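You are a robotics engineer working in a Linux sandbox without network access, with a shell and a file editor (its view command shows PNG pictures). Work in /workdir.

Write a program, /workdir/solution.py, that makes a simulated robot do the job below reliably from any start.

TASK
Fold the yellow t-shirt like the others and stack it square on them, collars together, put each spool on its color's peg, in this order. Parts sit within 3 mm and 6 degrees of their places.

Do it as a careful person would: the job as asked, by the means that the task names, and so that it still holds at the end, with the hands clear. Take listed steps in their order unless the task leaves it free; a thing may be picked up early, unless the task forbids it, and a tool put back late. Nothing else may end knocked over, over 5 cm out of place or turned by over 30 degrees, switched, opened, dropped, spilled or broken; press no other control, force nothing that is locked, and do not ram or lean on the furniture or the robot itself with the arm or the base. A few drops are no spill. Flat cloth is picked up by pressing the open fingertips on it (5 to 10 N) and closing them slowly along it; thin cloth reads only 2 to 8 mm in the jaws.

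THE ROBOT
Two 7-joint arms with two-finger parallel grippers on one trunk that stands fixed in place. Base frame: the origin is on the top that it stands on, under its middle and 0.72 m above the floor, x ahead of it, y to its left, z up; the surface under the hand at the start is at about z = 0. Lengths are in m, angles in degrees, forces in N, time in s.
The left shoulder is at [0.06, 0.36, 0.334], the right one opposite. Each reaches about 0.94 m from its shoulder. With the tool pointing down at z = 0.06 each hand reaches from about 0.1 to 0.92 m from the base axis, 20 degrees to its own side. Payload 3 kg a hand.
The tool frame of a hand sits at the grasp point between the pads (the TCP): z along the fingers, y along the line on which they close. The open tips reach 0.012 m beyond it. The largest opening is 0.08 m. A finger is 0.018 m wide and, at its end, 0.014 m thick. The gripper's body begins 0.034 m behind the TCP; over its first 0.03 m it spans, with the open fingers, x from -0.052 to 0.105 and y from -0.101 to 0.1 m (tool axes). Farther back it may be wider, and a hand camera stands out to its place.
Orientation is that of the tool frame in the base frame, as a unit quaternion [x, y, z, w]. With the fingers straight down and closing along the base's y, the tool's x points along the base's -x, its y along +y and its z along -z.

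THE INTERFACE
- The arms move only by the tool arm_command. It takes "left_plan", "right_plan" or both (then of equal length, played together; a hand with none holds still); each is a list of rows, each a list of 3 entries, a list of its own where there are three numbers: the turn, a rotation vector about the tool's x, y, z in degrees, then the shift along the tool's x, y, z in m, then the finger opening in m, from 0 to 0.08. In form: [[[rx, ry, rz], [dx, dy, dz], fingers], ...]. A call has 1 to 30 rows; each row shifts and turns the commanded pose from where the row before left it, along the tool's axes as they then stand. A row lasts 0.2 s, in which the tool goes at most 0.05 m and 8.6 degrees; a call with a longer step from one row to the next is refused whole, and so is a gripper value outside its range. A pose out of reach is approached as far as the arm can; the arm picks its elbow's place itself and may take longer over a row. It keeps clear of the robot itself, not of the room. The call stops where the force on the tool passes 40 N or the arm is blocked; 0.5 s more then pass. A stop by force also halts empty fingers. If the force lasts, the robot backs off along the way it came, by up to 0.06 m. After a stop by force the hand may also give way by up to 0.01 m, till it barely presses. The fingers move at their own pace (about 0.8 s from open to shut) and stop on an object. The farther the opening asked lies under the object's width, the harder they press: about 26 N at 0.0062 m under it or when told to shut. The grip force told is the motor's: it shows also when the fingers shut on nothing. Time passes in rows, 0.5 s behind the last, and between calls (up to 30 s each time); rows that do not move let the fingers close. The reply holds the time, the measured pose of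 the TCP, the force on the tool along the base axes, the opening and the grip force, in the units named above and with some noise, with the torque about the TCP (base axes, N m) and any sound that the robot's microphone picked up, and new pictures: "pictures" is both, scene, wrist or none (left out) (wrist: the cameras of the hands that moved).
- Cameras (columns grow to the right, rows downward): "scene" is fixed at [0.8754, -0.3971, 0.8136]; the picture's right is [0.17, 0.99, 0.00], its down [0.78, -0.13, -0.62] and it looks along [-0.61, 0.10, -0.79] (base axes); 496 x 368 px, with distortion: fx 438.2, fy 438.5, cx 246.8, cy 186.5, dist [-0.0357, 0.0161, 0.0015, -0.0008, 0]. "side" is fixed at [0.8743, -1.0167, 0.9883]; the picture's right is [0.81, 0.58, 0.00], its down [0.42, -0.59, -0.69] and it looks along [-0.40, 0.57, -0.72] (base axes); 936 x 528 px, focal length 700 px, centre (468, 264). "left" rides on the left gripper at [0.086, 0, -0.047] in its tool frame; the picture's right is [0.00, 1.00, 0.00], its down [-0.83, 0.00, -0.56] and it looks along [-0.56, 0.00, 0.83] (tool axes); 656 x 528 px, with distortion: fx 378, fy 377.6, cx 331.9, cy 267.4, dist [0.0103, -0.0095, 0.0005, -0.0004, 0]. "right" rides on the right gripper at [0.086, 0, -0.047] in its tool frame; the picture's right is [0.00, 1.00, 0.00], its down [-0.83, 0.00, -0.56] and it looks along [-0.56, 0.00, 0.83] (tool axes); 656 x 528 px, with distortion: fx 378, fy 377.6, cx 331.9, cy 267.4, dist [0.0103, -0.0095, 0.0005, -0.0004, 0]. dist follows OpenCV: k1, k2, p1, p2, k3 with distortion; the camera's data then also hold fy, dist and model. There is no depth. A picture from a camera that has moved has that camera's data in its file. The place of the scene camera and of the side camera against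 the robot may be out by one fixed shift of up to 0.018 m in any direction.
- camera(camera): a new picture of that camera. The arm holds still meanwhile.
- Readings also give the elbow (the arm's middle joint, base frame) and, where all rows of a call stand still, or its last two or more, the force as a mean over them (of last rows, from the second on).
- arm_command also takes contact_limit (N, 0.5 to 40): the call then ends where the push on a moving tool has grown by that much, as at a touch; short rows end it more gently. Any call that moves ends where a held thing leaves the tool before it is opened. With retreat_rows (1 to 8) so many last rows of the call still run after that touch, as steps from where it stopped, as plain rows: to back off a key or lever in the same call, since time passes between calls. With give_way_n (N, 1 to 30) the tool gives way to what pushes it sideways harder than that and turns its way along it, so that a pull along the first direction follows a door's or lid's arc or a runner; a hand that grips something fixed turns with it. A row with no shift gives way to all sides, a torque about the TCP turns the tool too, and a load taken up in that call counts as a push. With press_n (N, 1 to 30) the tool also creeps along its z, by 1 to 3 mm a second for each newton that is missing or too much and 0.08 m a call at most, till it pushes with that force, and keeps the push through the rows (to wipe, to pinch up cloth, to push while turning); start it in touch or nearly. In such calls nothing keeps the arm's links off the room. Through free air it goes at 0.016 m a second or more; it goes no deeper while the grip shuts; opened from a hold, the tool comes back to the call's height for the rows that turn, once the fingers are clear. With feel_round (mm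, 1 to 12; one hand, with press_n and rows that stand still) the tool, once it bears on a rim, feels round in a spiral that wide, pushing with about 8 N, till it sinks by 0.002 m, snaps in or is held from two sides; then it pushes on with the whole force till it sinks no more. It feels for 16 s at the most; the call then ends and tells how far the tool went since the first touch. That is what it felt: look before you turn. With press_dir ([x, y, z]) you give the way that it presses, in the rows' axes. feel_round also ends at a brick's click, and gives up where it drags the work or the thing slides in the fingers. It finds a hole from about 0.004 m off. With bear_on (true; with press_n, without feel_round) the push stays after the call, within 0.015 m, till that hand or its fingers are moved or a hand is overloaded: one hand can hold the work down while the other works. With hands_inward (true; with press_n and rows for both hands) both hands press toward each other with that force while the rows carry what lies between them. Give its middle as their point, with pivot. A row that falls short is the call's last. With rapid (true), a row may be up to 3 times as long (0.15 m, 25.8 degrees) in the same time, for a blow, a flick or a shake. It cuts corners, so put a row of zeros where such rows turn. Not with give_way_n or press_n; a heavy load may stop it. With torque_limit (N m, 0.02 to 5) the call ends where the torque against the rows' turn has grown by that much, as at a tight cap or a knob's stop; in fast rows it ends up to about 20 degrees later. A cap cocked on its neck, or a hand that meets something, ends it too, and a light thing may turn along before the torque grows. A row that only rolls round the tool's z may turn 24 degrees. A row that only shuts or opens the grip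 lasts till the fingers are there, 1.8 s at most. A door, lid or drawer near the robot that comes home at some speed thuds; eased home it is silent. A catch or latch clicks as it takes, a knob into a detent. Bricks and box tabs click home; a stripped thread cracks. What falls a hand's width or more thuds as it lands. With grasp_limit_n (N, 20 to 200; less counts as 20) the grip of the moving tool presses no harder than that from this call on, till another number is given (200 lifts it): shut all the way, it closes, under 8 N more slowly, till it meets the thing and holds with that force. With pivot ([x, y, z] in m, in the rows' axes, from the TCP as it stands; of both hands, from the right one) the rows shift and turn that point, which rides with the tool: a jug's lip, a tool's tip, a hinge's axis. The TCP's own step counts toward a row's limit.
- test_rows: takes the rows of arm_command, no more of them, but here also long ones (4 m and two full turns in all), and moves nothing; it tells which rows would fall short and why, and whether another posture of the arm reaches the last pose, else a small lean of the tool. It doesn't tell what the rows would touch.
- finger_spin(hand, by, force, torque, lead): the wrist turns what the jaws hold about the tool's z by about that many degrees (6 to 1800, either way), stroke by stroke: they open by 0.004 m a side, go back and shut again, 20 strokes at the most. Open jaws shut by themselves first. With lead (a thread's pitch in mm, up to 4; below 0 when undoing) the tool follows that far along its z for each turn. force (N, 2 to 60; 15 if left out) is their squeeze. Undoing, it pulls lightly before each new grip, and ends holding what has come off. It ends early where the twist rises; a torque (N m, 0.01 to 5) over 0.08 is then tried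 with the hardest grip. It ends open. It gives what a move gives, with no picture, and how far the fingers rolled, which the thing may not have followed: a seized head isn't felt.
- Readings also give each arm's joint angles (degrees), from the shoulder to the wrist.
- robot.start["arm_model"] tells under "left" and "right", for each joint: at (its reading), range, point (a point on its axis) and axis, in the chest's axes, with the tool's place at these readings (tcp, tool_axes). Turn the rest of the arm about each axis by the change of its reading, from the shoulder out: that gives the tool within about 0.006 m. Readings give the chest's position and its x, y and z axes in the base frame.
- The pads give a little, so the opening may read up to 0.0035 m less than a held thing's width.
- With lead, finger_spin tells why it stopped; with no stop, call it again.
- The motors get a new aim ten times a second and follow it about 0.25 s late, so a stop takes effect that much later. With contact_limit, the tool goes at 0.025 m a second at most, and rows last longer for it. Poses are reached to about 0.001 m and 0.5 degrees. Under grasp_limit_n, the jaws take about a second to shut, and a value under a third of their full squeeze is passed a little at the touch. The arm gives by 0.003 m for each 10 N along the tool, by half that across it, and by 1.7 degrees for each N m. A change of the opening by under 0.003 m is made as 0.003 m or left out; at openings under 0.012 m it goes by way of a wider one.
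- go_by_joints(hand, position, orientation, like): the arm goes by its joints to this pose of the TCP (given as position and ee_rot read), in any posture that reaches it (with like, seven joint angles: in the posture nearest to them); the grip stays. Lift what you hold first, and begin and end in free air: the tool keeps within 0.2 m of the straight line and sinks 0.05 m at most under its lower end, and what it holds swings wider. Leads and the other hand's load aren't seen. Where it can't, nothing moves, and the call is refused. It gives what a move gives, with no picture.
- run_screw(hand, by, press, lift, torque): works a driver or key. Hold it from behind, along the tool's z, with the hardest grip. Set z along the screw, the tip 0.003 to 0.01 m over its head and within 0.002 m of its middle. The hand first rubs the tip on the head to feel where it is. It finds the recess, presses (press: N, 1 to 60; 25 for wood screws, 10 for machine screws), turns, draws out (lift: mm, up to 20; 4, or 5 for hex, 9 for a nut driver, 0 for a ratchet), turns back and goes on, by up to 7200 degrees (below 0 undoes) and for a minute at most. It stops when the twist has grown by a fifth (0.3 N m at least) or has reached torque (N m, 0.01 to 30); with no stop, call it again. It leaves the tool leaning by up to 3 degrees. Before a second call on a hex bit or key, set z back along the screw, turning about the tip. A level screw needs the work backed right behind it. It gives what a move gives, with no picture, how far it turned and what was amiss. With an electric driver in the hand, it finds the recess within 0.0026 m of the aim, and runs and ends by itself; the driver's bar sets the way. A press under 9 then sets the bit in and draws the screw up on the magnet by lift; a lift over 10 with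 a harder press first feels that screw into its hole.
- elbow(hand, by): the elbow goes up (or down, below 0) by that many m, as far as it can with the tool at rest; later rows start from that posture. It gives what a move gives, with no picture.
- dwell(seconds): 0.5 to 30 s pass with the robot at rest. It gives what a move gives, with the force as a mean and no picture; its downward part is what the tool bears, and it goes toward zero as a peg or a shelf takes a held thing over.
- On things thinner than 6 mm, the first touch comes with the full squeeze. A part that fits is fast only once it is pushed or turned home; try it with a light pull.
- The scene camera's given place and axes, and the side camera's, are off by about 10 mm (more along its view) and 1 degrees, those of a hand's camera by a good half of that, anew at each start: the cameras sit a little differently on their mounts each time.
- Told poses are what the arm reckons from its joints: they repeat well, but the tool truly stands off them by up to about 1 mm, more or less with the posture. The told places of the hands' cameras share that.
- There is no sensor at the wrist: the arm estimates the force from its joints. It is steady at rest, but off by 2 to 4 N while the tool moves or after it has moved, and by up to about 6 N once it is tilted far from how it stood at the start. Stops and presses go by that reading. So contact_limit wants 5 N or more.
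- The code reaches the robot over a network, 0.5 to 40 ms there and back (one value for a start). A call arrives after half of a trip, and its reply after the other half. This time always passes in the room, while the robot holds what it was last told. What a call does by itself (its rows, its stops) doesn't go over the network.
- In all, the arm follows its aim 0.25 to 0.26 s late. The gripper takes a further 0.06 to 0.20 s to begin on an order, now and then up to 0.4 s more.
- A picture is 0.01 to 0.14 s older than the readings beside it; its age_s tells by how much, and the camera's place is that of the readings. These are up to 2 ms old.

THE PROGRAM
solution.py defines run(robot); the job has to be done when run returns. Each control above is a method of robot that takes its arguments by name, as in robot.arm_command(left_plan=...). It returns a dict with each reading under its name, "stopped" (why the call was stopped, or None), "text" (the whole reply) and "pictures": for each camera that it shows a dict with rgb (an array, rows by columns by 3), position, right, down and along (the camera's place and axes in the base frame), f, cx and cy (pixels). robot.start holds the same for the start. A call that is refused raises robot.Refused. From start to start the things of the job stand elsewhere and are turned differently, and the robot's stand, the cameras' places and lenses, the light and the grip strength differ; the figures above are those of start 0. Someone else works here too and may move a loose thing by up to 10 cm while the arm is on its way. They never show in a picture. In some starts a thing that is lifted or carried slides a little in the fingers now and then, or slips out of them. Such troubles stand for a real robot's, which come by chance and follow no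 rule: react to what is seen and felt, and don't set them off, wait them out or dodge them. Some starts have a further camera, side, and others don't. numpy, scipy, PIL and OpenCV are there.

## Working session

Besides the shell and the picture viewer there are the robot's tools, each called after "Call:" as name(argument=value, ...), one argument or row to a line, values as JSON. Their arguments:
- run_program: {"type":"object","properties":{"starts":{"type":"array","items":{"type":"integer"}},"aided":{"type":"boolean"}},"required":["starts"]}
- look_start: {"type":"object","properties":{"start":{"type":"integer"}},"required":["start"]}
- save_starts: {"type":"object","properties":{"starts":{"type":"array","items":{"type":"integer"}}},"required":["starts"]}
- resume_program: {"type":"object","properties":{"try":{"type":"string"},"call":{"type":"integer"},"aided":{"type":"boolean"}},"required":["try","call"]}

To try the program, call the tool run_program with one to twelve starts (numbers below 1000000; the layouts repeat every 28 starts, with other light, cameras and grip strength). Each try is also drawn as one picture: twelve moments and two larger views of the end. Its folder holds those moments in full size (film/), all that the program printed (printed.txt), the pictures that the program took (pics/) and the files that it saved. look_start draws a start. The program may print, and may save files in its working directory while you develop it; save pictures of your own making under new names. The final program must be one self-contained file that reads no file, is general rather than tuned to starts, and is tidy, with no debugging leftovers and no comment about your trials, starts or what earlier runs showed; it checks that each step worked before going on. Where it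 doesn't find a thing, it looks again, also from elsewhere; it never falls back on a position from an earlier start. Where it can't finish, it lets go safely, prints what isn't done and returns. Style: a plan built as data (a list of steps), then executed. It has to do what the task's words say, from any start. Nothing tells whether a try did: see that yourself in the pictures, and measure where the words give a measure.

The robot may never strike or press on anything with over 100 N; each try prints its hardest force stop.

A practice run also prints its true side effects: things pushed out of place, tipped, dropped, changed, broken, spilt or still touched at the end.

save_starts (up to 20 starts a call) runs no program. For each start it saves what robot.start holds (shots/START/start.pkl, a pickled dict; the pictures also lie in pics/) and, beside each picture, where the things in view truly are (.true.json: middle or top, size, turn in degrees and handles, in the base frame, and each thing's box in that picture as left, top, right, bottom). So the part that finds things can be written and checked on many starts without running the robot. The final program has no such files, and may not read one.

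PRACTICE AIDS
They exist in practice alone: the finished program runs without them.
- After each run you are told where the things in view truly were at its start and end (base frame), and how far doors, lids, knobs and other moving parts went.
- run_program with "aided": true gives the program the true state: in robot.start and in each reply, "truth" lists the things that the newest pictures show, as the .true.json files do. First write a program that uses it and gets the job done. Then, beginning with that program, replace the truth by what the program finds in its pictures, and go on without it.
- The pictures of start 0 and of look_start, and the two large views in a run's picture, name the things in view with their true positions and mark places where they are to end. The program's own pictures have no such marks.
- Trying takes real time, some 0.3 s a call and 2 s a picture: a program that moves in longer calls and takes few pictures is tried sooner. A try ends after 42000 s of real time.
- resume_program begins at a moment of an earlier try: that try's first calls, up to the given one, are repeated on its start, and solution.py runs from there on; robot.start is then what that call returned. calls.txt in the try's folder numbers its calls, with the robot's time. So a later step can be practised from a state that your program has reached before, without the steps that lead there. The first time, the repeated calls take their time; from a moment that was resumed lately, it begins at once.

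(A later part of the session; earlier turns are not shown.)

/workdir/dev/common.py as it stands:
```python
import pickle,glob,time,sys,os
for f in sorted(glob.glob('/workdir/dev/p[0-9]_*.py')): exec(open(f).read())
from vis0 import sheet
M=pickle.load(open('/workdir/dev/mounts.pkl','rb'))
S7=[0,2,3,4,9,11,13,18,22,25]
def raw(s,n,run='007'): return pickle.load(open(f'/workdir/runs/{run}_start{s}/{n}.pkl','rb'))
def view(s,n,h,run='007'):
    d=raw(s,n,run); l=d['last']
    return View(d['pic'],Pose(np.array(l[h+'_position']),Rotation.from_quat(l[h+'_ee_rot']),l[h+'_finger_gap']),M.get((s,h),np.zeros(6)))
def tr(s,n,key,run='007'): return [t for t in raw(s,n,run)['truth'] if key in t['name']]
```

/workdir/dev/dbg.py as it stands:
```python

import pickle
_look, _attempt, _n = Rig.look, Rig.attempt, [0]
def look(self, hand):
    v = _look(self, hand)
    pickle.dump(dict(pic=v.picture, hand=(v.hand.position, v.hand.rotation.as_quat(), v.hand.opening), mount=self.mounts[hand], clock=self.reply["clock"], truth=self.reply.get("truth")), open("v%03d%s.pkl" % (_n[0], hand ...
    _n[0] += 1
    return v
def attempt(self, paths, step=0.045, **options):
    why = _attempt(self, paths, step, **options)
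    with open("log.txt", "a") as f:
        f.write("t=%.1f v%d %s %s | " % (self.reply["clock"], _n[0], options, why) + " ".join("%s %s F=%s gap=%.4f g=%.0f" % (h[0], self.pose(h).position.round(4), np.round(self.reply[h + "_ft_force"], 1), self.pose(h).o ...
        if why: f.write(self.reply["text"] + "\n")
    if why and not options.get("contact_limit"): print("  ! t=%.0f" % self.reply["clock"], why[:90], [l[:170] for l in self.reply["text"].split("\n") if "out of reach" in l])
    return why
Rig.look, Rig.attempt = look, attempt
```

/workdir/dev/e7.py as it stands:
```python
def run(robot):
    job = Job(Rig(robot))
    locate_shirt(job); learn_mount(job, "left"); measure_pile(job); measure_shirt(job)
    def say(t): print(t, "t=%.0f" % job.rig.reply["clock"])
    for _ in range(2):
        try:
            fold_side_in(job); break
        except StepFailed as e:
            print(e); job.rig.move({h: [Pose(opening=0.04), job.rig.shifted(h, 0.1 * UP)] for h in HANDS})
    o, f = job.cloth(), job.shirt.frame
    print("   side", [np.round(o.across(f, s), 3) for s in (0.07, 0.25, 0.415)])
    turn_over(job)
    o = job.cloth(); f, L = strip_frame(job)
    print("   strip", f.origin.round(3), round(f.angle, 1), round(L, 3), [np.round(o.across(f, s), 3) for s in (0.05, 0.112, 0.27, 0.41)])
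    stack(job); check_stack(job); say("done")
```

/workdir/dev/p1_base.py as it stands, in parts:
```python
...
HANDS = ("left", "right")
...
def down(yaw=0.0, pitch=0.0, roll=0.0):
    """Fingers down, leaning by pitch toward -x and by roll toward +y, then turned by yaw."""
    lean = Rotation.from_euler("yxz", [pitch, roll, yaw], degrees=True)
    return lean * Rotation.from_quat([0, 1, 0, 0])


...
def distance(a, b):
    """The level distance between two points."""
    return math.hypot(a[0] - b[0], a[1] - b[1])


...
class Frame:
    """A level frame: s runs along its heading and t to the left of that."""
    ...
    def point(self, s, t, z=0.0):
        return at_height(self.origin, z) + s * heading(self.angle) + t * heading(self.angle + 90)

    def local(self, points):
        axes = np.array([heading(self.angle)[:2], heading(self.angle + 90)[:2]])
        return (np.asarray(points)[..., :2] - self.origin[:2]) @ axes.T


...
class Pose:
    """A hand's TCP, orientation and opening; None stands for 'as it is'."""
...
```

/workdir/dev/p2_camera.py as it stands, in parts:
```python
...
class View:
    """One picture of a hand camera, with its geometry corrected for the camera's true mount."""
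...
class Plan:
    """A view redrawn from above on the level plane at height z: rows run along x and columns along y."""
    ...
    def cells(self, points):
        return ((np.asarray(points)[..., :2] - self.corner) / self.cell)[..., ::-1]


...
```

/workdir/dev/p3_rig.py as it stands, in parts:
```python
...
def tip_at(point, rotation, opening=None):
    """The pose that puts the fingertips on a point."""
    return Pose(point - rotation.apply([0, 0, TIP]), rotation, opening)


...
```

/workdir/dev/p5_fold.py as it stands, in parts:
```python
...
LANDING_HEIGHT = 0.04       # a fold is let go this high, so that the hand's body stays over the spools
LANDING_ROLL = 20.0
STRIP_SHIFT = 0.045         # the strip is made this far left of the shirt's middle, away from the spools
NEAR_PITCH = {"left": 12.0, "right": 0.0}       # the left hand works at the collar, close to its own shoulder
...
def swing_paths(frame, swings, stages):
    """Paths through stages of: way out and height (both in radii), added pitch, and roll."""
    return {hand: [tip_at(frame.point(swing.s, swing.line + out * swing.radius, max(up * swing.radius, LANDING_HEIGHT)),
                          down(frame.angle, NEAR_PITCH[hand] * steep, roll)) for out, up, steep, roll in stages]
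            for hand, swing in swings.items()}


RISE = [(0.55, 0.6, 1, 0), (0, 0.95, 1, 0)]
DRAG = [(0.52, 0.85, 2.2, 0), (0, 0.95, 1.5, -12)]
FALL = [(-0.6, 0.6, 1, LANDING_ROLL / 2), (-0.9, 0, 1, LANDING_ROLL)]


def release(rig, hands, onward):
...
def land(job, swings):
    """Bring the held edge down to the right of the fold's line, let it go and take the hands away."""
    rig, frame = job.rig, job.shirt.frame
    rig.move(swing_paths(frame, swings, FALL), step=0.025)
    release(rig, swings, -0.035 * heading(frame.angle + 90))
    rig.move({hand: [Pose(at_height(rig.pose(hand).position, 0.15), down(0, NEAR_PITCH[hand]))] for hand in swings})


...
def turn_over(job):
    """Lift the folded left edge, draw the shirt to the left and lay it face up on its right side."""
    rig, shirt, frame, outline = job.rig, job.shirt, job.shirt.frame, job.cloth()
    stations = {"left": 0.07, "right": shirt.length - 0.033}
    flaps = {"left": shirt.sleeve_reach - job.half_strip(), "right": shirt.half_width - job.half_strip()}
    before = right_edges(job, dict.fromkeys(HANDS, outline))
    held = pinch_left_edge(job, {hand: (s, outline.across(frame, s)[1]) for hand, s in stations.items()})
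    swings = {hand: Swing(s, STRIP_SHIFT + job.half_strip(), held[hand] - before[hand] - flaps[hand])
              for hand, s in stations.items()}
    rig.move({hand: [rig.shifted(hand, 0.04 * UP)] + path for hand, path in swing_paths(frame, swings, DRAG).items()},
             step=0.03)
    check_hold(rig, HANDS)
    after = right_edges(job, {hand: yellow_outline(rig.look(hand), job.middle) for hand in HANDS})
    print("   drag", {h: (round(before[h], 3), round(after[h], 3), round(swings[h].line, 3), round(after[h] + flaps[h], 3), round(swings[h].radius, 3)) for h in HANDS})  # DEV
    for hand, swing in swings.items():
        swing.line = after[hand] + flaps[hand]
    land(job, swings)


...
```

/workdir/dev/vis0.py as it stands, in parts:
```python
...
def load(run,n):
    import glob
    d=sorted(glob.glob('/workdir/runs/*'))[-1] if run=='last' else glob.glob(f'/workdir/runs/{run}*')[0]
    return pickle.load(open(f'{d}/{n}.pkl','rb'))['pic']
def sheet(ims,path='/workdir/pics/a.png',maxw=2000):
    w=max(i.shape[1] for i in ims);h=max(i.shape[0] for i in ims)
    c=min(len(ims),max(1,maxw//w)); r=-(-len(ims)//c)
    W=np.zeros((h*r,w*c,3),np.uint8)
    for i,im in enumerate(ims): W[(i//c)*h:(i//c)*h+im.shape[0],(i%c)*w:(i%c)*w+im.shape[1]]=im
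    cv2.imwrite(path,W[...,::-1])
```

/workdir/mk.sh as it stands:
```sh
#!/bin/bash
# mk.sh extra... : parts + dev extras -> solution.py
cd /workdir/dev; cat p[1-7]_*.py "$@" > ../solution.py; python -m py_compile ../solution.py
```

Call:
run_program(
  starts=[4,11,13,2],
  aided=true,
)

```text
start 4: the program ran to its end; ended at 124 s after 87 calls; force stops 0; side effects: none; picture: runs/009_start4/film.png
truly, at the start (base frame, m): yellow t-shirt middle [0.356, -0.055, 0.002], its own corners (two of the hem, then the upper outer ends) [[0.587, 0.112, 0.002], [0.588, -0.221, 0.002], [0.241, -0.307, 0.003], [0.241, 0.197, 0.003]], the middle of its top edge [0.153, -0.055, 0.002], 100% lying open; red darning spool middle [0.297, -0.572, 0.022], turned -10.0 degrees; green darning spool middle [0.414, -0.278, 0.022], turned -115.0 degrees; white darning spool middle [0.458, -0.509, 0.022], turned -118.0 degrees; blue darning spool middle [0.414, -0.39, 0.022], turned -59.0 degrees; orange darning spool middle [0.388, -0.496, 0.022], turned -176.0 degrees; purple darning spool middle [0.583, -0.278, 0.022], turned -47.0 degrees; spool peg board middle [0.28, -0.44, 0.029], turned 90.0 degrees
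truly, at the end (base frame, m): yellow t-shirt middle [0.356, -0.055, 0.002], its own corners (two of the hem, then the upper outer ends) [[0.587, 0.112, 0.002], [0.588, -0.221, 0.002], [0.241, -0.307, 0.003], [0.241, 0.197, 0.003]], the middle of its top edge [0.153, -0.055, 0.002], 100% lying open; red darning spool middle [0.297, -0.572, 0.022], turned -10.0 degrees; green darning spool middle [0.414, -0.278, 0.022], turned -115.0 degrees; white darning spool middle [0.458, -0.509, 0.022], turned -118.0 degrees; blue darning spool middle [0.414, -0.39, 0.022], turned -59.0 degrees; orange darning spool middle [0.388, -0.496, 0.022], turned -176.0 degrees; purple darning spool middle [0.583, -0.278, 0.022], turned -47.0 degrees; folded blue t-shirt middle [0.406, 0.348, 0.031], turned 121.0 degrees; folded green t-shirt middle [0.403, 0.36, 0.01], turned 118.0 degrees; spool peg board middle [0.28, -0.44, 0.029], turned 90.0 degrees
  ! t=68 a pose is out of reach ['left hand out of reach, approached as far as the arm can: row 3 (row 3: the arm would meet the other arm; short by 0.006 m and 4.0 degrees)']
a pose is out of reach
   drag {'left': (np.float64(-0.258), np.float64(-0.037), np.float64(0.141), np.float64(0.125), np.float64(0.167)), 'right': (np.float64(-0.165), np.float64(0.056), np.float64(0.141), np.float64(0.124), np.float64(0.166))}
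   lean 35 (40, -15)
done 123.8

start 11: the program ran to its end; ended at 120 s after 81 calls; force stops 0; side effects: none; picture: runs/009_start11/film.png
truly, at the start (base frame, m): yellow t-shirt middle [0.356, -0.055, 0.002], its own corners (two of the hem, then the upper outer ends) [[0.587, 0.112, 0.002], [0.588, -0.221, 0.002], [0.241, -0.307, 0.003], [0.241, 0.197, 0.003]], the middle of its top edge [0.153, -0.055, 0.002], 100% lying open; red darning spool middle [0.533, -0.512, 0.022], turned 157.0 degrees; green darning spool middle [0.453, -0.437, 0.022], turned -174.0 degrees; white darning spool middle [0.396, -0.436, 0.022], turned -58.0 degrees; blue darning spool middle [0.542, -0.345, 0.022], turned -69.0 degrees; orange darning spool middle [0.506, -0.435, 0.022], turned 170.0 degrees; purple darning spool middle [0.348, -0.568, 0.022], turned 56.0 degrees; spool peg board middle [0.28, -0.44, 0.029], turned 90.0 degrees
truly, at the end (base frame, m): yellow t-shirt middle [0.356, -0.055, 0.002], its own corners (two of the hem, then the upper outer ends) [[0.587, 0.112, 0.002], [0.588, -0.221, 0.002], [0.241, -0.307, 0.003], [0.241, 0.197, 0.003]], the middle of its top edge [0.153, -0.055, 0.002], 100% lying open; red darning spool middle [0.533, -0.512, 0.022], turned 157.0 degrees; green darning spool middle [0.453, -0.437, 0.022], turned -174.0 degrees; white darning spool middle [0.396, -0.436, 0.022], turned -58.0 degrees; blue darning spool middle [0.542, -0.345, 0.022], turned -69.0 degrees; orange darning spool middle [0.506, -0.435, 0.022], turned 170.0 degrees; purple darning spool middle [0.348, -0.568, 0.022], turned 56.0 degrees; folded blue t-shirt middle [0.338, 0.342, 0.031], turned 85.0 degrees; folded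 green t-shirt middle [0.34, 0.355, 0.01], turned 82.0 degrees; spool peg board middle [0.28, -0.44, 0.029], turned 90.0 degrees
  ! t=63 a pose is out of reach ['left hand out of reach, approached as far as the arm can: row 1 (row 1: the arm would meet the other arm; short by 0.019 m and 2.0 degrees)']
a pose is out of reach
   drag {'left': (np.float64(-0.258), np.float64(-0.037), np.float64(0.137), np.float64(0.129), np.float64(0.161)), 'right': (np.float64(-0.165), np.float64(0.056), np.float64(0.137), np.float64(0.129), np.float64(0.162))}
   lean 35 (30, 0)
done 120.0

start 13: the program ran to its end; ended at 116 s after 81 calls; force stops 0; side effects: none; picture: runs/009_start13/film.png
truly, at the start (base frame, m): yellow t-shirt middle [0.356, -0.155, 0.002], its own corners (two of the hem, then the upper outer ends) [[0.587, 0.012, 0.002], [0.588, -0.321, 0.002], [0.241, -0.407, 0.003], [0.241, 0.097, 0.003]], the middle of its top edge [0.153, -0.155, 0.002], 100% lying open; red darning spool middle [0.498, -0.409, 0.022], turned 47.0 degrees; green darning spool middle [0.382, -0.528, 0.022], turned 101.0 degrees; white darning spool middle [0.49, -0.603, 0.022], turned -109.0 degrees; blue darning spool middle [0.436, -0.626, 0.022], turned 173.0 degrees; orange darning spool middle [0.563, -0.408, 0.022], turned -101.0 degrees; purple darning spool middle [0.361, -0.408, 0.022], turned 109.0 degrees; spool peg board middle [0.28, -0.54, 0.029], turned 90.0 degrees
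truly, at the end (base frame, m): yellow t-shirt middle [0.356, -0.155, 0.002], its own corners (two of the hem, then the upper outer ends) [[0.587, 0.012, 0.002], [0.588, -0.321, 0.002], [0.241, -0.407, 0.003], [0.241, 0.097, 0.003]], the middle of its top edge [0.153, -0.155, 0.002], 100% lying open; red darning spool middle [0.498, -0.409, 0.022], turned 47.0 degrees; green darning spool middle [0.382, -0.528, 0.022], turned 101.0 degrees; white darning spool middle [0.49, -0.603, 0.022], turned -109.0 degrees; blue darning spool middle [0.436, -0.626, 0.022], turned 173.0 degrees; orange darning spool middle [0.563, -0.408, 0.022], turned -101.0 degrees; purple darning spool middle [0.361, -0.408, 0.022], turned 109.0 degrees; folded blue t-shirt middle [0.334, 0.218, 0.031], turned 88.0 degrees; folded green t-shirt middle [0.336, 0.229, 0.01], turned 85.0 degrees; spool peg board middle [0.28, -0.54, 0.029], turned 90.0 degrees
  ! t=61 a pose is out of reach ['left hand out of reach, approached as far as the arm can: row 2 (row 2: the arm would meet the other arm; short by 0.014 m and 2.0 degrees)']
a pose is out of reach
   drag {'left': (np.float64(-0.258), np.float64(-0.037), np.float64(0.138), np.float64(0.128), np.float64(0.166)), 'right': (np.float64(-0.165), np.float64(0.056), np.float64(0.138), np.float64(0.128), np.float64(0.164))}
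   lean 35 (30, 0)
done 115.6

start 2: the program ran to its end; ended at 125 s after 83 calls; force stops 0; side effects: none; picture: runs/009_start2/film.png
truly, at the start (base frame, m): yellow t-shirt middle [0.356, -0.105, 0.002], its own corners (two of the hem, then the upper outer ends) [[0.587, 0.062, 0.002], [0.588, -0.271, 0.002], [0.241, -0.357, 0.003], [0.241, 0.147, 0.003]], the middle of its top edge [0.153, -0.105, 0.002], 100% lying open; red darning spool middle [0.378, -0.332, 0.022], turned 78.0 degrees; green darning spool middle [0.38, -0.545, 0.022], turned -74.0 degrees; white darning spool middle [0.469, -0.354, 0.022], turned 131.0 degrees; blue darning spool middle [0.448, -0.455, 0.022], turned 10.0 degrees; orange darning spool middle [0.409, -0.394, 0.022], turned -118.0 degrees; purple darning spool middle [0.421, -0.599, 0.022], turned -20.0 degrees; spool peg board middle [0.28, -0.49, 0.029], turned 90.0 degrees; folded blue t-shirt middle [0.431, 0.284, 0.031], turned 113.0 degrees
truly, at the end (base frame, m): yellow t-shirt middle [0.356, -0.105, 0.002], its own corners (two of the hem, then the upper outer ends) [[0.587, 0.062, 0.002], [0.588, -0.271, 0.002], [0.241, -0.357, 0.003], [0.241, 0.147, 0.003]], the middle of its top edge [0.153, -0.105, 0.002], 100% lying open; red darning spool middle [0.378, -0.332, 0.022], turned 78.0 degrees; green darning spool middle [0.38, -0.545, 0.022], turned -74.0 degrees; white darning spool middle [0.469, -0.354, 0.022], turned 131.0 degrees; blue darning spool middle [0.448, -0.455, 0.022], turned 10.0 degrees; orange darning spool middle [0.409, -0.394, 0.022], turned -118.0 degrees; purple darning spool middle [0.421, -0.599, 0.022], turned -20.0 degrees; folded blue t-shirt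 middle [0.431, 0.284, 0.031], turned 113.0 degrees; folded green t-shirt middle [0.429, 0.292, 0.01], turned 110.0 degrees; spool peg board middle [0.28, -0.49, 0.029], turned 90.0 degrees
   drag {'left': (np.float64(-0.258), np.float64(-0.037), np.float64(0.14), np.float64(0.126), np.float64(0.166)), 'right': (np.float64(-0.165), np.float64(0.056), np.float64(0.14), np.float64(0.126), np.float64(0.166))}
   lean 35 (30, 0)
done 124.7
```

```bash
cd /workdir; grep -v "^[a-z]*_\|^chest\|^clock\|joints allow" runs/009_start11/log.txt | cut -c1-190 | head -42; grep -A16 "out of reach |" runs/009_start11/log.txt | grep "joint angles\|elbow"
```

```text
t=1.4 v0 {} None | r [ 0.4699 -0.4997  0.3005] F=[ 0.2 -0.2  0.8] gap=0.0800 g=0
t=3.1 v0 {} None | l [ 0.4238 -0.0793  0.4512] F=[-1.  -0.3 -0.5] gap=0.0800 g=0
t=5.0 v1 {} None | r [ 0.4698 -0.4997  0.2999] F=[ 2.4 -0.2  0.4] gap=0.0800 g=0
t=6.1 v1 {} None | l [ 0.3846 -0.0584  0.3705] F=[-0.6 -1.  -0.1] gap=0.0800 g=0
t=8.6 v2 {} None | l [ 0.3975 -0.0589  0.1926] F=[ 0.7  0.8 -0.6] gap=0.0800 g=0
t=11.4 v3 {} None | l [ 0.3483 -0.0589  0.156 ] F=[ 0.8 -1.4  0.4] gap=0.0800 g=0
t=15.1 v4 {} None | l [ 0.3953 -0.047   0.1727] F=[-1.1 -0.3 -0.2] gap=0.0800 g=0
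t=21.7 v5 {} None | l [0.4503 0.299  0.2998] F=[ 0.8  0.1 -1.1] gap=0.0800 g=0
t=22.4 v5 {} None | l [0.4495 0.2995 0.3007] F=[ 0.3  0.  -1.4] gap=0.0800 g=0
t=25.9 v5 {} None | r [ 0.3859 -0.0591  0.3682] F=[ 0.4 -0.5  2.2] gap=0.0800 g=0
t=29.2 v6 {} None | r [ 0.3964 -0.0562  0.1925] F=[ 0.3 -0.5  0.2] gap=0.0800 g=0
t=31.9 v7 {} None | r [ 0.3479 -0.0579  0.1569] F=[ 1.7 -0.7  1.6] gap=0.0800 g=0
t=35.7 v8 {} None | r [ 0.396  -0.0694  0.1716] F=[ 1.  -0.2  0.7] gap=0.0800 g=0
t=41.4 v9 {} None | r [ 0.4698 -0.501   0.3024] F=[1.  0.3 0.2] gap=0.0800 g=0
t=42.3 v9 {} None | l [0.4502 0.3213 0.3715] F=[-0.5 -0.4 -0.3] gap=0.0800 g=0
t=45.7 v11 {} None | l [0.4193 0.3428 0.2604] F=[-0.9  0.2  0.4] gap=0.0800 g=0
t=50.3 v12 {} None | l [ 0.4203 -0.0568  0.4514] F=[-1.8  0.1 -1.1] gap=0.0800 g=0
t=52.5 v13 {} None | r [ 0.4695 -0.4999  0.3006] F=[ 1.1 -0.4  0.6] gap=0.0800 g=0
t=53.9 v13 {} None | l [ 0.4216 -0.0554  0.4511] F=[-1.2  0.4 -0.6] gap=0.0800 g=0
t=59.1 v14 {} None | l [0.2761 0.1823 0.0407] F=[-0.2 -0.5  1. ] gap=0.0418 g=0 r [0.5642 0.103  0.0402] F=[0.6 0.1 0.8] gap=0.0420 g=0
t=60.3 v14 {} None | l [0.2758 0.1668 0.0413] F=[-0.6 -0.1  0. ] gap=0.0000 g=16 r [0.5645 0.0876 0.0401] F=[ 0.2 -0.9  0.4] gap=0.0000 g=16
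t=62.5 v14 {} None | l [0.2771 0.0373 0.134 ] F=[-1.3  0.9 -0.5] gap=0.0000 g=16 r [0.5651 0.0373 0.06  ] F=[1.4 0.7 1. ] gap=0.0000 g=15
t=63.2 v14 {} a pose is out of reach | l [0.2773 0.0336 0.1318] F=[-0.7  0.  -0.1] gap=0.0000 g=16 r [0.5648 0.0295 0.0578] F=[-0.1 -0.6 -0.8] gap=0.0000 g=16
left hand out of reach, approached as far as the arm can: row 1 (row 1: the arm would meet the other arm; short by 0.019 m and 2.0 degrees)
t=66.7 v14 {} None | r [ 0.4725 -0.5007  0.3002] F=[2.1 0.1 1.4] gap=0.0796 g=0
t=69.2 v14 {} None | l [ 0.4228 -0.0534  0.4517] F=[-0.8  1.3 -0.2] gap=0.0798 g=0
t=73.8 v15 {} None | l [0.2107 0.03   0.0413] F=[-0.7 -0.5 -0.6] gap=0.0418 g=0 r [0.5543 0.0316 0.0422] F=[ 1.  -0.2  0.7] gap=0.0416 g=0
t=75.0 v15 {} None | l [0.211  0.0149 0.0417] F=[-0.7  0.8 -0.7] gap=0.0000 g=16 r [0.5547 0.0159 0.0414] F=[0.2 0.1 0.7] gap=0.0000 g=14
t=77.8 v15 {} None | l [0.2124 0.0847 0.1646] F=[-0.2  1.   0.3] gap=0.0000 g=16 r [0.5548 0.0842 0.166 ] F=[ 0.9  0.4 -0.6] gap=0.0000 g=14
t=82.3 v17 {} None | l [ 0.212  -0.0742  0.05  ] F=[-0.9  1.2 -1.1] gap=0.0000 g=16 r [ 0.5555 -0.0761  0.0514] F=[-0.1 -0.2 -0.2] gap=0.0000 g=14
t=84.4 v17 {} None | l [ 0.2126 -0.1095  0.1212] F=[ 0.6  0.  -0.7] gap=0.0300 g=0 r [ 0.5546 -0.1097  0.1221] F=[-0.2  0.3 -1.2] gap=0.0300 g=0
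t=85.6 v17 {} None | l [ 0.2126 -0.1094  0.1496] F=[-0.9 -0.7 -0.8] gap=0.0300 g=0 r [ 0.5551 -0.1097  0.1493] F=[ 1.7  1.2 -0.1] gap=0.0300 g=0
t=88.1 v17 {} None | r [ 0.4677 -0.5     0.299 ] F=[ 1.   0.  -0.5] gap=0.0800 g=0
t=91.2 v17 {} None | l [ 0.4196 -0.0544  0.4515] F=[-0.8  0.3 -2. ] gap=0.0798 g=0
t=95.5 v18 {} None | l [0.3677 0.1814 0.1823] F=[ 0.3 -0.4 -0.3] gap=0.0798 g=0 r [ 0.3686 -0.2209  0.183 ] F=[ 1.9 -0.6  0.8] gap=0.0800 g=0
t=98.4 v18 {} None | l [0.3708 0.0484 0.0414] F=[-1.2 -0.7  0.6] gap=0.0498 g=0 r [ 0.3688 -0.0861  0.0422] F=[-0.6 -1.   1.5] gap=0.0500 g=0
t=99.5 v18 {} None | l [0.3707 0.0479 0.0422] F=[-1.2 -0.6  0.7] gap=0.0000 g=15 r [ 0.3688 -0.0861  0.0421] F=[-0.6 -0.9  1.5] gap=0.0000 g=16
t=100.4 v18 {} None | l [0.3704 0.0488 0.0721] F=[-1.   0.7 -1.8] gap=0.0000 g=15 r [ 0.3689 -0.0863  0.0717] F=[ 0.5  0.6 -0.2] gap=0.0000 g=16
t=102.5 v18 {} None | l [0.3694 0.0471 0.2992] F=[ 0.2 -0.9  0.3] gap=0.0000 g=14 r [ 0.3688 -0.0878  0.2999] F=[0.7 1.  0. ] gap=0.0000 g=16
t=106.6 v18 {} None | l [0.2471 0.4152 0.2956] F=[ 0.1 -0.7 -0.8] gap=0.0000 g=15 r [0.2356 0.2789 0.2959] F=[ 0.3 -1.   1.2] gap=0.0000 g=16
t=109.5 v18 {} None | l [0.4273 0.4011 0.0891] F=[-1.7  0.2  0.6] gap=0.0000 g=15 r [0.4159 0.2646 0.0884] F=[ 1.3 -2.  -0.5] gap=0.0000 g=15
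t=111.5 v18 {} None | l [0.4472 0.3997 0.1596] F=[ 0.  -0.7 -0.5] gap=0.0300 g=0 r [0.4355 0.2629 0.158 ] F=[-1.2 -0.2  0.4] gap=0.0300 g=0
left_joint angles: [41.4, 0.0, 12.9, 152.2, 15.7, 36.6, 41.0]
left_elbow: [0.1081, 0.293, 0.65]
```

```bash
cd /workdir/dev; python - <<'E'
p='p5_fold.py'; s=open(p).read()
s=s.replace('''    """Paths through stages of: way out and height (both in radii), added pitch, and roll."""
    return {hand: [tip_at(frame.point(swing.s, swing.line + out * swing.radius, max(up * swing.radius, LANDING_HEIGHT)),
                          down(frame.angle, NEAR_PITCH[hand] * steep, roll)) for out, up, steep, roll in stages]
            for hand, swing in swings.items()}


RISE = [(0.55, 0.6, 1, 0), (0, 0.95, 1, 0)]
DRAG = [(0.52, 0.85, 2.2, 0), (0, 0.95, 1.5, -12)]
FALL = [(-0.6, 0.6, 1, LANDING_ROLL / 2), (-0.9, 0, 1, LANDING_ROLL)]
''','''    return {hand: [tip_at(frame.point(swing.s, swing.line + out * swing.radius, max(up * swing.radius, LANDING_HEIGHT)),
                          down(frame.angle, pitch[hand == "right"], roll)) for out, up, pitch, roll in stages]
            for hand, swing in swings.items()}


# The stages of a swing: way left of the line and height (both in radii), the left and right hand's pitch, and roll.
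RISE = [(0.55, 0.6, (10, 6), 0), (0, 0.95, (5, 12), 0)]
DRAG = [(0.52, 0.85, (26, 0), 0), (0, 0.95, (18, 0), -12)]
FALL = [(-0.6, 0.6, (5, 12), 10), (-0.9, 0, (5, 12), 20)]
''')
s=s.replace("LANDING_ROLL = 20.0\n","")
s=s.replace("down(0, NEAR_PITCH[hand]))] for hand in swings})","down(0, 8))] for hand in swings})")
s=s.replace("{h: (round(before[h], 3), round(after[h], 3), round(swings[h].line, 3), round(after[h] + flaps[h], 3), round(swings[h].radius, 3)) for h in HANDS}","*[np.round([before[h], after[h], swings[h].line, after[h] + flaps[h], swings[h].radius], 3) for h in HANDS]")
open(p,'w').write(s)
E
/workdir/mk.sh dbg.py e7.py
```

```text
(no output)
```

Call:
run_program(
  starts=[4,11,13,2],
  aided=true,
)

```text
start 4: the program crashed; ended at 134 s after 93 calls; force stops 0; side effects: none; picture: runs/010_start4/film.png
truly, at the start (base frame, m): yellow t-shirt middle [0.356, -0.055, 0.002], its own corners (two of the hem, then the upper outer ends) [[0.587, 0.112, 0.002], [0.588, -0.221, 0.002], [0.241, -0.307, 0.003], [0.241, 0.197, 0.003]], the middle of its top edge [0.153, -0.055, 0.002], 100% lying open; red darning spool middle [0.297, -0.572, 0.022], turned -10.0 degrees; green darning spool middle [0.414, -0.278, 0.022], turned -115.0 degrees; white darning spool middle [0.458, -0.509, 0.022], turned -118.0 degrees; blue darning spool middle [0.414, -0.39, 0.022], turned -59.0 degrees; orange darning spool middle [0.388, -0.496, 0.022], turned -176.0 degrees; purple darning spool middle [0.583, -0.278, 0.022], turned -47.0 degrees; spool peg board middle [0.28, -0.44, 0.029], turned 90.0 degrees
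truly, at the end (base frame, m): yellow t-shirt middle [0.414, 0.353, 0.054], its own corners (two of the hem, then the upper outer ends) [[0.377, 0.233, 0.047], [0.313, 0.337, 0.05], [0.365, 0.305, 0.055], [0.373, 0.328, 0.06]], the middle of its top edge [0.33, 0.289, 0.043], 29% lying open; red darning spool middle [0.297, -0.572, 0.022], turned -10.0 degrees; green darning spool middle [0.414, -0.278, 0.022], turned -115.0 degrees; white darning spool middle [0.458, -0.509, 0.022], turned -118.0 degrees; blue darning spool middle [0.414, -0.39, 0.022], turned -59.0 degrees; orange darning spool middle [0.388, -0.496, 0.022], turned -176.0 degrees; purple darning spool middle [0.583, -0.278, 0.022], turned -47.0 degrees; spool peg board middle [0.28, -0.44, 0.029], turned 90.0 degrees; folded blue t-shirt middle [0.406, 0.348, 0.031], turned 121.0 degrees; folded green t-shirt middle [0.403, 0.36, 0.01], turned 118.0 degrees
   side [array([-0.192,  0.09 ]), array([-0.16 ,  0.093]), array([-0.16 ,  0.095])]
   drag [-0.252 -0.02   0.14   0.143  0.158] [-0.16   0.047  0.14   0.117  0.164]
   strip [0.144 0.002 0.   ] -3.0 0.449 [array([-0.089,  0.089]), array([-0.092,  0.091]), array([-0.095,  0.097]), array([-0.096,  0.097])]
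   lean 35 (40, -15)
Traceback (most recent call last):
  File "solution.py", line 707, in run
    stack(job); check_stack(job); say("done")
                ~~~~~~~~~~~^^^^^
  File "solution.py", line 670, in check_stack
    outline = job.rig.search("left", lookouts(pile.frame.origin + [0.02, 0, 0], 0.36),
  File "solution.py", line 303, in search
    raise missing
  File "solution.py", line 300, in search
    return find(self.look(hand))
  File "solution.py", line 671, in <lambda>
    lambda view: yellow_outline(view, pile.frame.origin, pile.height + 0.012, (0.5, 0.5)).whole())
                 ~~~~~~~~~~~~~~~~~~~~~~~~~~~~~~~~~~~~~~~~~~~~~~~~~~~~~~~~~~~~~~~~~~~~~~~~~~~~~~^^
  File "solution.py", line 330, in whole
    raise NotSeen("a garment is partly out of view")
<run_path>.NotSeen: a garment is partly out of view

start 11: the program crashed; ended at 120 s after 77 calls; force stops 0; side effects: none; picture: runs/010_start11/film.png
truly, at the start (base frame, m): yellow t-shirt middle [0.356, -0.055, 0.002], its own corners (two of the hem, then the upper outer ends) [[0.587, 0.112, 0.002], [0.588, -0.221, 0.002], [0.241, -0.307, 0.003], [0.241, 0.197, 0.003]], the middle of its top edge [0.153, -0.055, 0.002], 100% lying open; red darning spool middle [0.533, -0.512, 0.022], turned 157.0 degrees; green darning spool middle [0.453, -0.437, 0.022], turned -174.0 degrees; white darning spool middle [0.396, -0.436, 0.022], turned -58.0 degrees; blue darning spool middle [0.542, -0.345, 0.022], turned -69.0 degrees; orange darning spool middle [0.506, -0.435, 0.022], turned 170.0 degrees; purple darning spool middle [0.348, -0.568, 0.022], turned 56.0 degrees; spool peg board middle [0.28, -0.44, 0.029], turned 90.0 degrees
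truly, at the end (base frame, m): yellow t-shirt middle [0.343, 0.343, 0.054], its own corners (two of the hem, then the upper outer ends) [[0.255, 0.3, 0.051], [0.253, 0.381, 0.047], [0.26, 0.347, 0.048], [0.324, 0.341, 0.065]], the middle of its top edge [0.232, 0.349, 0.043], 30% lying open; red darning spool middle [0.533, -0.512, 0.022], turned 157.0 degrees; green darning spool middle [0.453, -0.437, 0.022], turned -174.0 degrees; white darning spool middle [0.396, -0.436, 0.022], turned -58.0 degrees; blue darning spool middle [0.542, -0.345, 0.022], turned -69.0 degrees; orange darning spool middle [0.506, -0.435, 0.022], turned 170.0 degrees; purple darning spool middle [0.348, -0.568, 0.022], turned 56.0 degrees; folded blue t-shirt middle [0.338, 0.342, 0.031], turned 85.0 degrees; folded green t-shirt middle [0.34, 0.355, 0.01], turned 82.0 degrees; spool peg board middle [0.28, -0.44, 0.029], turned 90.0 degrees
   side [array([-0.188,  0.097]), array([-0.16 ,  0.097]), array([-0.158,  0.099])]
   drag [-0.254 -0.023  0.139  0.142  0.163] [-0.158  0.059  0.139  0.131  0.162]
   strip [ 0.142 -0.001  0.   ] -0.5 0.45 [array([-0.092,  0.092]), array([-0.095,  0.094]), array([-0.092,  0.094]), array([-0.091,  0.091])]
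   lean 35 (30, 0)
   packet [-0.014 -0.022] [0.001 0.027] [array([-0.111,  0.114]), array([-0.096,  0.099])]
Traceback (most recent call last):
  File "solution.py", line 707, in run
    stack(job); check_stack(job); say("done")
                ~~~~~~~~~~~^^^^^
  File "solution.py", line 676, in check_stack
    raise StepFailed("the folded shirt is not square on the pile")
<run_path>.StepFailed: the folded shirt is not square on the pile

start 13: the program ran to its end; ended at 127 s after 77 calls; force stops 0; side effects: none; picture: runs/010_start13/film.png
truly, at the start (base frame, m): yellow t-shirt middle [0.356, -0.155, 0.002], its own corners (two of the hem, then the upper outer ends) [[0.587, 0.012, 0.002], [0.588, -0.321, 0.002], [0.241, -0.407, 0.003], [0.241, 0.097, 0.003]], the middle of its top edge [0.153, -0.155, 0.002], 100% lying open; red darning spool middle [0.498, -0.409, 0.022], turned 47.0 degrees; green darning spool middle [0.382, -0.528, 0.022], turned 101.0 degrees; white darning spool middle [0.49, -0.603, 0.022], turned -109.0 degrees; blue darning spool middle [0.436, -0.626, 0.022], turned 173.0 degrees; orange darning spool middle [0.563, -0.408, 0.022], turned -101.0 degrees; purple darning spool middle [0.361, -0.408, 0.022], turned 109.0 degrees; spool peg board middle [0.28, -0.54, 0.029], turned 90.0 degrees
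truly, at the end (base frame, m): yellow t-shirt middle [0.337, 0.221, 0.056], its own corners (two of the hem, then the upper outer ends) [[0.249, 0.19, 0.049], [0.248, 0.251, 0.054], [0.279, 0.212, 0.048], [0.3, 0.242, 0.069]], the middle of its top edge [0.231, 0.216, 0.044], 28% lying open; red darning spool middle [0.498, -0.409, 0.022], turned 47.0 degrees; green darning spool middle [0.382, -0.528, 0.022], turned 101.0 degrees; white darning spool middle [0.49, -0.603, 0.022], turned -109.0 degrees; blue darning spool middle [0.436, -0.626, 0.022], turned 173.0 degrees; orange darning spool middle [0.563, -0.408, 0.022], turned -101.0 degrees; purple darning spool middle [0.361, -0.408, 0.022], turned 109.0 degrees; folded blue t-shirt middle [0.334, 0.218, 0.031], turned 88.0 degrees; folded green t-shirt middle [0.336, 0.229, 0.01], turned 85.0 degrees; spool peg board middle [0.28, -0.54, 0.029], turned 90.0 degrees
   side [array([-0.195,  0.09 ]), array([-0.162,  0.094]), array([-0.162,  0.095])]
   drag [-0.254 -0.029  0.138  0.136  0.157] [-0.162  0.057  0.138  0.129  0.163]
   strip [ 0.143 -0.094  0.   ] -2.3 0.449 [array([-0.088,  0.088]), array([-0.09 ,  0.092]), array([-0.094,  0.094]), array([-0.094,  0.094])]
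   lean 35 (30, 0)
   packet [-0.011 -0.012] [-0.003  0.02 ] [array([-0.101,  0.108]), array([-0.09 ,  0.092])]
done t=126

start 2: the program crashed; ended at 127 s after 80 calls; force stops 0; side effects: none; picture: runs/010_start2/film.png
truly, at the start (base frame, m): yellow t-shirt middle [0.356, -0.105, 0.002], its own corners (two of the hem, then the upper outer ends) [[0.587, 0.062, 0.002], [0.588, -0.271, 0.002], [0.241, -0.357, 0.003], [0.241, 0.147, 0.003]], the middle of its top edge [0.153, -0.105, 0.002], 100% lying open; red darning spool middle [0.378, -0.332, 0.022], turned 78.0 degrees; green darning spool middle [0.38, -0.545, 0.022], turned -74.0 degrees; white darning spool middle [0.469, -0.354, 0.022], turned 131.0 degrees; blue darning spool middle [0.448, -0.455, 0.022], turned 10.0 degrees; orange darning spool middle [0.409, -0.394, 0.022], turned -118.0 degrees; purple darning spool middle [0.421, -0.599, 0.022], turned -20.0 degrees; spool peg board middle [0.28, -0.49, 0.029], turned 90.0 degrees; folded blue t-shirt middle [0.431, 0.284, 0.031], turned 113.0 degrees
truly, at the end (base frame, m): yellow t-shirt middle [0.432, 0.292, 0.054], its own corners (two of the hem, then the upper outer ends) [[0.381, 0.173, 0.052], [0.329, 0.286, 0.047], [0.362, 0.26, 0.058], [0.391, 0.263, 0.049]], the middle of its top edge [0.336, 0.254, 0.044], 30% lying open; red darning spool middle [0.378, -0.332, 0.022], turned 78.0 degrees; green darning spool middle [0.38, -0.545, 0.022], turned -74.0 degrees; white darning spool middle [0.469, -0.354, 0.022], turned 131.0 degrees; blue darning spool middle [0.448, -0.455, 0.022], turned 10.0 degrees; orange darning spool middle [0.409, -0.394, 0.022], turned -118.0 degrees; purple darning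 spool middle [0.421, -0.599, 0.022], turned -20.0 degrees; spool peg board middle [0.28, -0.49, 0.029], turned 90.0 degrees; folded blue t-shirt middle [0.431, 0.284, 0.031], turned 113.0 degrees; folded green t-shirt middle [0.429, 0.292, 0.01], turned 110.0 degrees
   side [array([-0.19 ,  0.095]), array([-0.161,  0.096]), array([-0.16 ,  0.095])]
   drag [-0.254 -0.019  0.14   0.143  0.164] [-0.16   0.061  0.14   0.131  0.161]
   strip [ 0.142 -0.06   0.   ] -0.2 0.45 [array([-0.099,  0.099]), array([-0.093,  0.098]), array([-0.091,  0.099]), array([-0.096,  0.096])]
   lean 35 (30, 0)
   packet [-0.007 -0.016] [-0.001  0.034] [array([-0.107,  0.125]), array([-0.088,  0.105])]
Traceback (most recent call last):
  File "solution.py", line 707, in run
    stack(job); check_stack(job); say("done")
                ~~~~~~~~~~~^^^^^
  File "solution.py", line 676, in check_stack
    raise StepFailed("the folded shirt is not square on the pile")
<run_path>.StepFailed: the folded shirt is not square on the pile
```

```bash
cd /workdir/dev; cat >> common.py <<'E'
def vload(f):
    d=pickle.load(open(f,'rb')); p,q,o=d['hand']
    v=View(d['pic'],Pose(p,Rotation.from_quat(q),o),d['mount']); v.truth=d['truth']; v.clock=d['clock']; return v
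def vs(run,s): return [vload(f) for f in sorted(glob.glob(f'/workdir/runs/{run}_start{s}/v*.pkl'))]
def named(v,key): return [t for t in v.truth if key in t['name']]
E
cat > t_pk.py <<'E'
from common import *
run=sys.argv[1]; ims=[]
for s in map(int,sys.argv[2:]):
    V=vs(run,s); t=[named(v,'blue t-') for v in V if v.truth and named(v,'blue t-')][-1][0]
    F=Frame(np.array(t['centre']),t['yaw']-90)
    cand=[v for v in V if distance(v.position,F.origin)<0.06 and v.clock>60]
    v=cand[0]
    p=Plan(v,F.origin,(0.32,0.32),0.052,0.00065); im=p.rgb.copy()
    c=p.cells([F.point(a*0.1145,b*0.0945) for a,b in((1,1),(1,-1),(-1,-1),(-1,1))])
    cv2.polylines(im,[(c*16).astype(np.int32)],True,(255,0,0),1,cv2.LINE_AA,4)
    cv2.putText(im,str(s),(5,20),0,0.7,(255,255,255),2); ims.append(im)
    y=named(v,'yellow')
    if y: print(s,'top_z',y[0]['top_z'],'neck',F.local(np.array(y[0]['neck'])).round(3),'corners',F.local(np.array(y[0]['corners'])).round(3).tolist())
sheet(ims)
E
python t_pk.py 010 4 11 13 2
```

```text
4 top_z 0.078 neck [-0.096 -0.011] corners [[-0.092, 0.107], [-0.075, -0.11], [0.106, -0.09], [0.106, 0.091]]
11 top_z 0.077 neck [-0.106 -0.002] corners [[-0.087, -0.104], [0.104, -0.09], [0.104, 0.086], [-0.088, 0.11]]
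13 top_z 0.078 neck [-0.103 -0.006] corners [[-0.098, 0.102], [-0.091, -0.099], [0.1, -0.086], [0.1, 0.085]]
2 top_z 0.09 neck [-0.099  0.01 ] corners [[-0.088, 0.123], [-0.086, -0.105], [0.103, -0.086], [0.102, 0.096]]
```

View /workdir/pics/a.png

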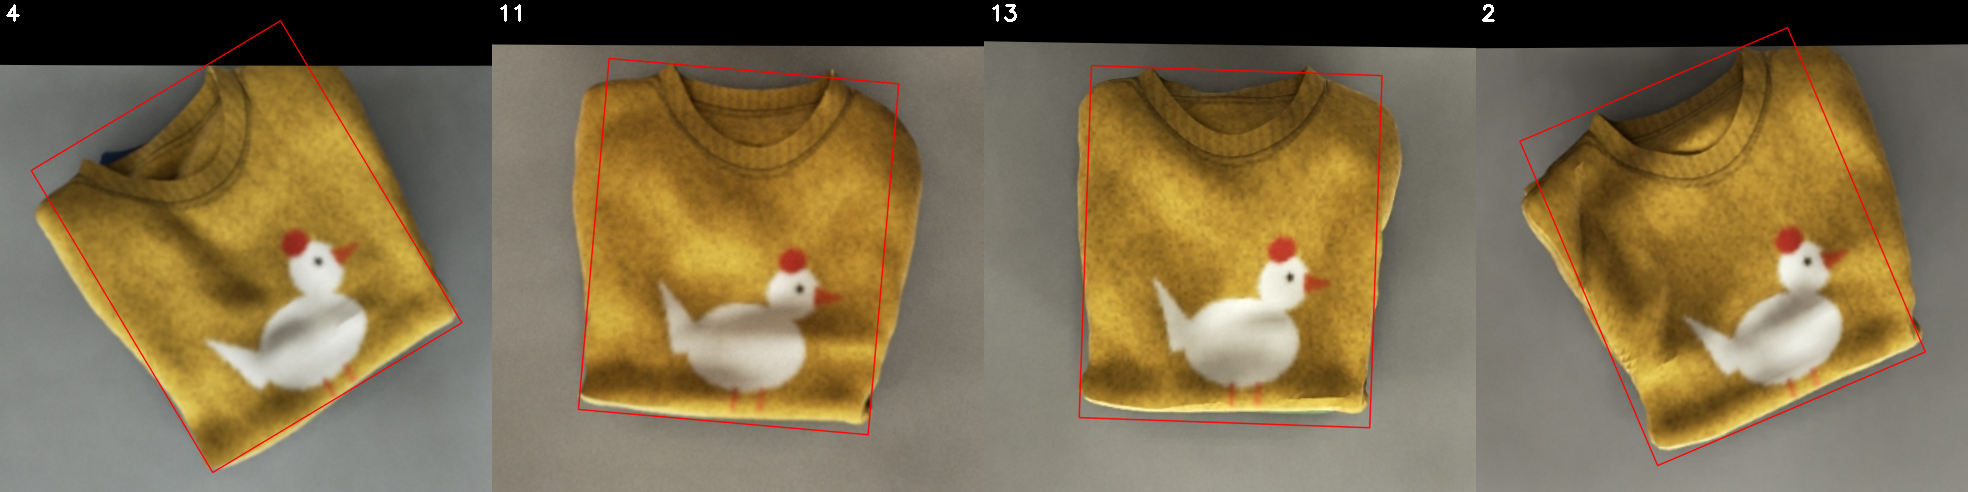

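```bash
cd /workdir; tail -16 runs/010_start2/log.txt | cut -c1-200; for s in 2 4 11 13; do ls runs/010_start$s/film | tr '\n' ' '; echo; done; python - <<'E'
from PIL import Image
import pickle,glob
ims=[]
for n in ('l3s','o3s','f3s','t3s'):
    im=Image.fromarray(pickle.load(open(f'/workdir/runs/006_start5/{n}.pkl','rb'))['pic']['rgb']); ims.append(im.crop((430,40,730,280)).resize((500,400),Image.LANCZOS))
for s in (2,4,11,13):
    f=sorted(glob.glob(f'/workdir/runs/010_start{s}/film/*.png'))
    im=Image.open(f[-2]).convert('RGB'); print(f[-2],im.size); ims.append(im.resize((500,int(500*im.height/im.width))))
W=Image.new('RGB',(2000,800))
for i,im in enumerate(ims): W.paste(im,(i%4*500,i//4*400))
W.save('/workdir/pics/a.png')
E
```

```text
t=84.9 v13 {} None | r [ 0.4697 -0.4983  0.3011] F=[ 1.2 -0.9  0.2] gap=0.0800 g=0
t=87.4 v13 {} None | l [ 0.4219 -0.1033  0.4508] F=[ 0.  -0.7 -0.3] gap=0.0796 g=0
t=91.8 v14 {} None | l [0.3742 0.1426 0.1832] F=[ 1.4 -0.3  0.4] gap=0.0796 g=0 r [ 0.3735 -0.2616  0.1816] F=[ 1.1 -0.4 -0.4] gap=0.0800 g=0
t=94.3 v14 {} None | l [0.3729 0.0096 0.0243] F=[0.3 0.2 0.7] gap=0.0496 g=0 r [ 0.3725 -0.1313  0.0245] F=[ 1.1  0.2 -0.1] gap=0.0500 g=0
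t=95.9 v14 {'press_n': 7.0} None | l [0.3725 0.0091 0.0184] F=[0.6 0.4 2.4] gap=0.0496 g=0 r [ 0.3726 -0.1302  0.0189] F=[-0.1 -1.   4.1] gap=0.0500 g=0
t=97.8 v14 {'press_n': 7.0} None | l [0.3731 0.0079 0.0177] F=[ 0.5 -1.5  7.1] gap=0.0105 g=5 r [ 0.3729 -0.1299  0.0177] F=[-1.  -0.9  5.5] gap=0.0107 g=3
t=99.3 v14 {} None | l [0.3727 0.0077 0.0181] F=[ 0.4 -0.9  3.4] gap=0.0069 g=18 r [ 0.3731 -0.1296  0.0184] F=[-0.4 -0.7  1.6] gap=0.0067 g=15
t=100.3 v14 {} None | l [0.3729 0.0087 0.0481] F=[ 0.7 -1.5  0.5] gap=0.0069 g=17 r [ 0.372  -0.1299  0.0478] F=[ 0.6 -0.6 -0.6] gap=0.0067 g=16
t=102.6 v14 {} None | l [0.3728 0.0102 0.2898] F=[ 0.9 -1.4 -1.2] gap=0.0069 g=18 r [ 0.3728 -0.1316  0.2898] F=[ 0.8  1.5 -2.5] gap=0.0067 g=16
t=105.5 v14 {} None | l [0.3095 0.3063 0.2871] F=[ 1.4 -3.8  0.5] gap=0.0065 g=16 r [0.3676 0.1754 0.2858] F=[ 0.7  2.8 -0.3] gap=0.0063 g=15
t=108.6 v14 {} None | l [0.4828 0.3798 0.0685] F=[ 0.2 -1.1  2.9] gap=0.0063 g=16 r [0.541  0.2498 0.0696] F=[-0.2  0.8  1.4] gap=0.0065 g=15
t=115.1 v14 {} None | l [0.5015 0.3888 0.1387] F=[ 1.4 -0.8 -0.1] gap=0.0304 g=0 r [0.5587 0.2575 0.1385] F=[ 1.1  0.7 -0.4] gap=0.0304 g=0
t=117.6 v14 {} None | l [0.3864 0.4612 0.231 ] F=[ 1.4 -0.6  1. ] gap=0.0304 g=0 r [0.5313 0.1312 0.2323] F=[ 0.   0.2 -1.1] gap=0.0304 g=0
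t=121.9 v14 {} None | r [ 0.4715 -0.4991  0.3009] F=[1.7 0.6 0.7] gap=0.0800 g=0
t=124.0 v14 {} None | l [0.5108 0.283  0.2806] F=[ 0.8 -0.6 -0.8] gap=0.0800 g=0
t=126.0 v15 {} None | l [0.5403 0.2844 0.3609] F=[ 0.1 -1.4 -1.5] gap=0.0800 g=0
00_0s.png 01_11s.png 02_21s.png 03_32s.png 04_48s.png 05_60s.png 06_66s.png 07_78s.png 08_92s.png 09_105s.png 10_115s.png 11_127s.png 
00_0s.png 01_11s.png 02_25s.png 03_31s.png 04_50s.png 05_63s.png 06_73s.png 07_88s.png 08_101s.png 09_108s.png 10_123s.png 11_134s.png 
00_0s.png 01_11s.png 02_21s.png 03_32s.png 04_49s.png 05_61s.png 06_67s.png 07_80s.png 08_92s.png 09_106s.png 10_113s.png 11_120s.png 
00_0s.png 01_11s.png 02_20s.png 03_32s.png 04_46s.png 05_59s.png 06_64s.png 07_79s.png 08_90s.png 09_107s.png 10_113s.png 11_127s.png 
/workdir/runs/010_start2/film/10_115s.png (640, 400)
/workdir/runs/010_start4/film/10_123s.png (640, 400)
/workdir/runs/010_start11/film/10_113s.png (640, 400)
/workdir/runs/010_start13/film/10_113s.png (640, 400)
```

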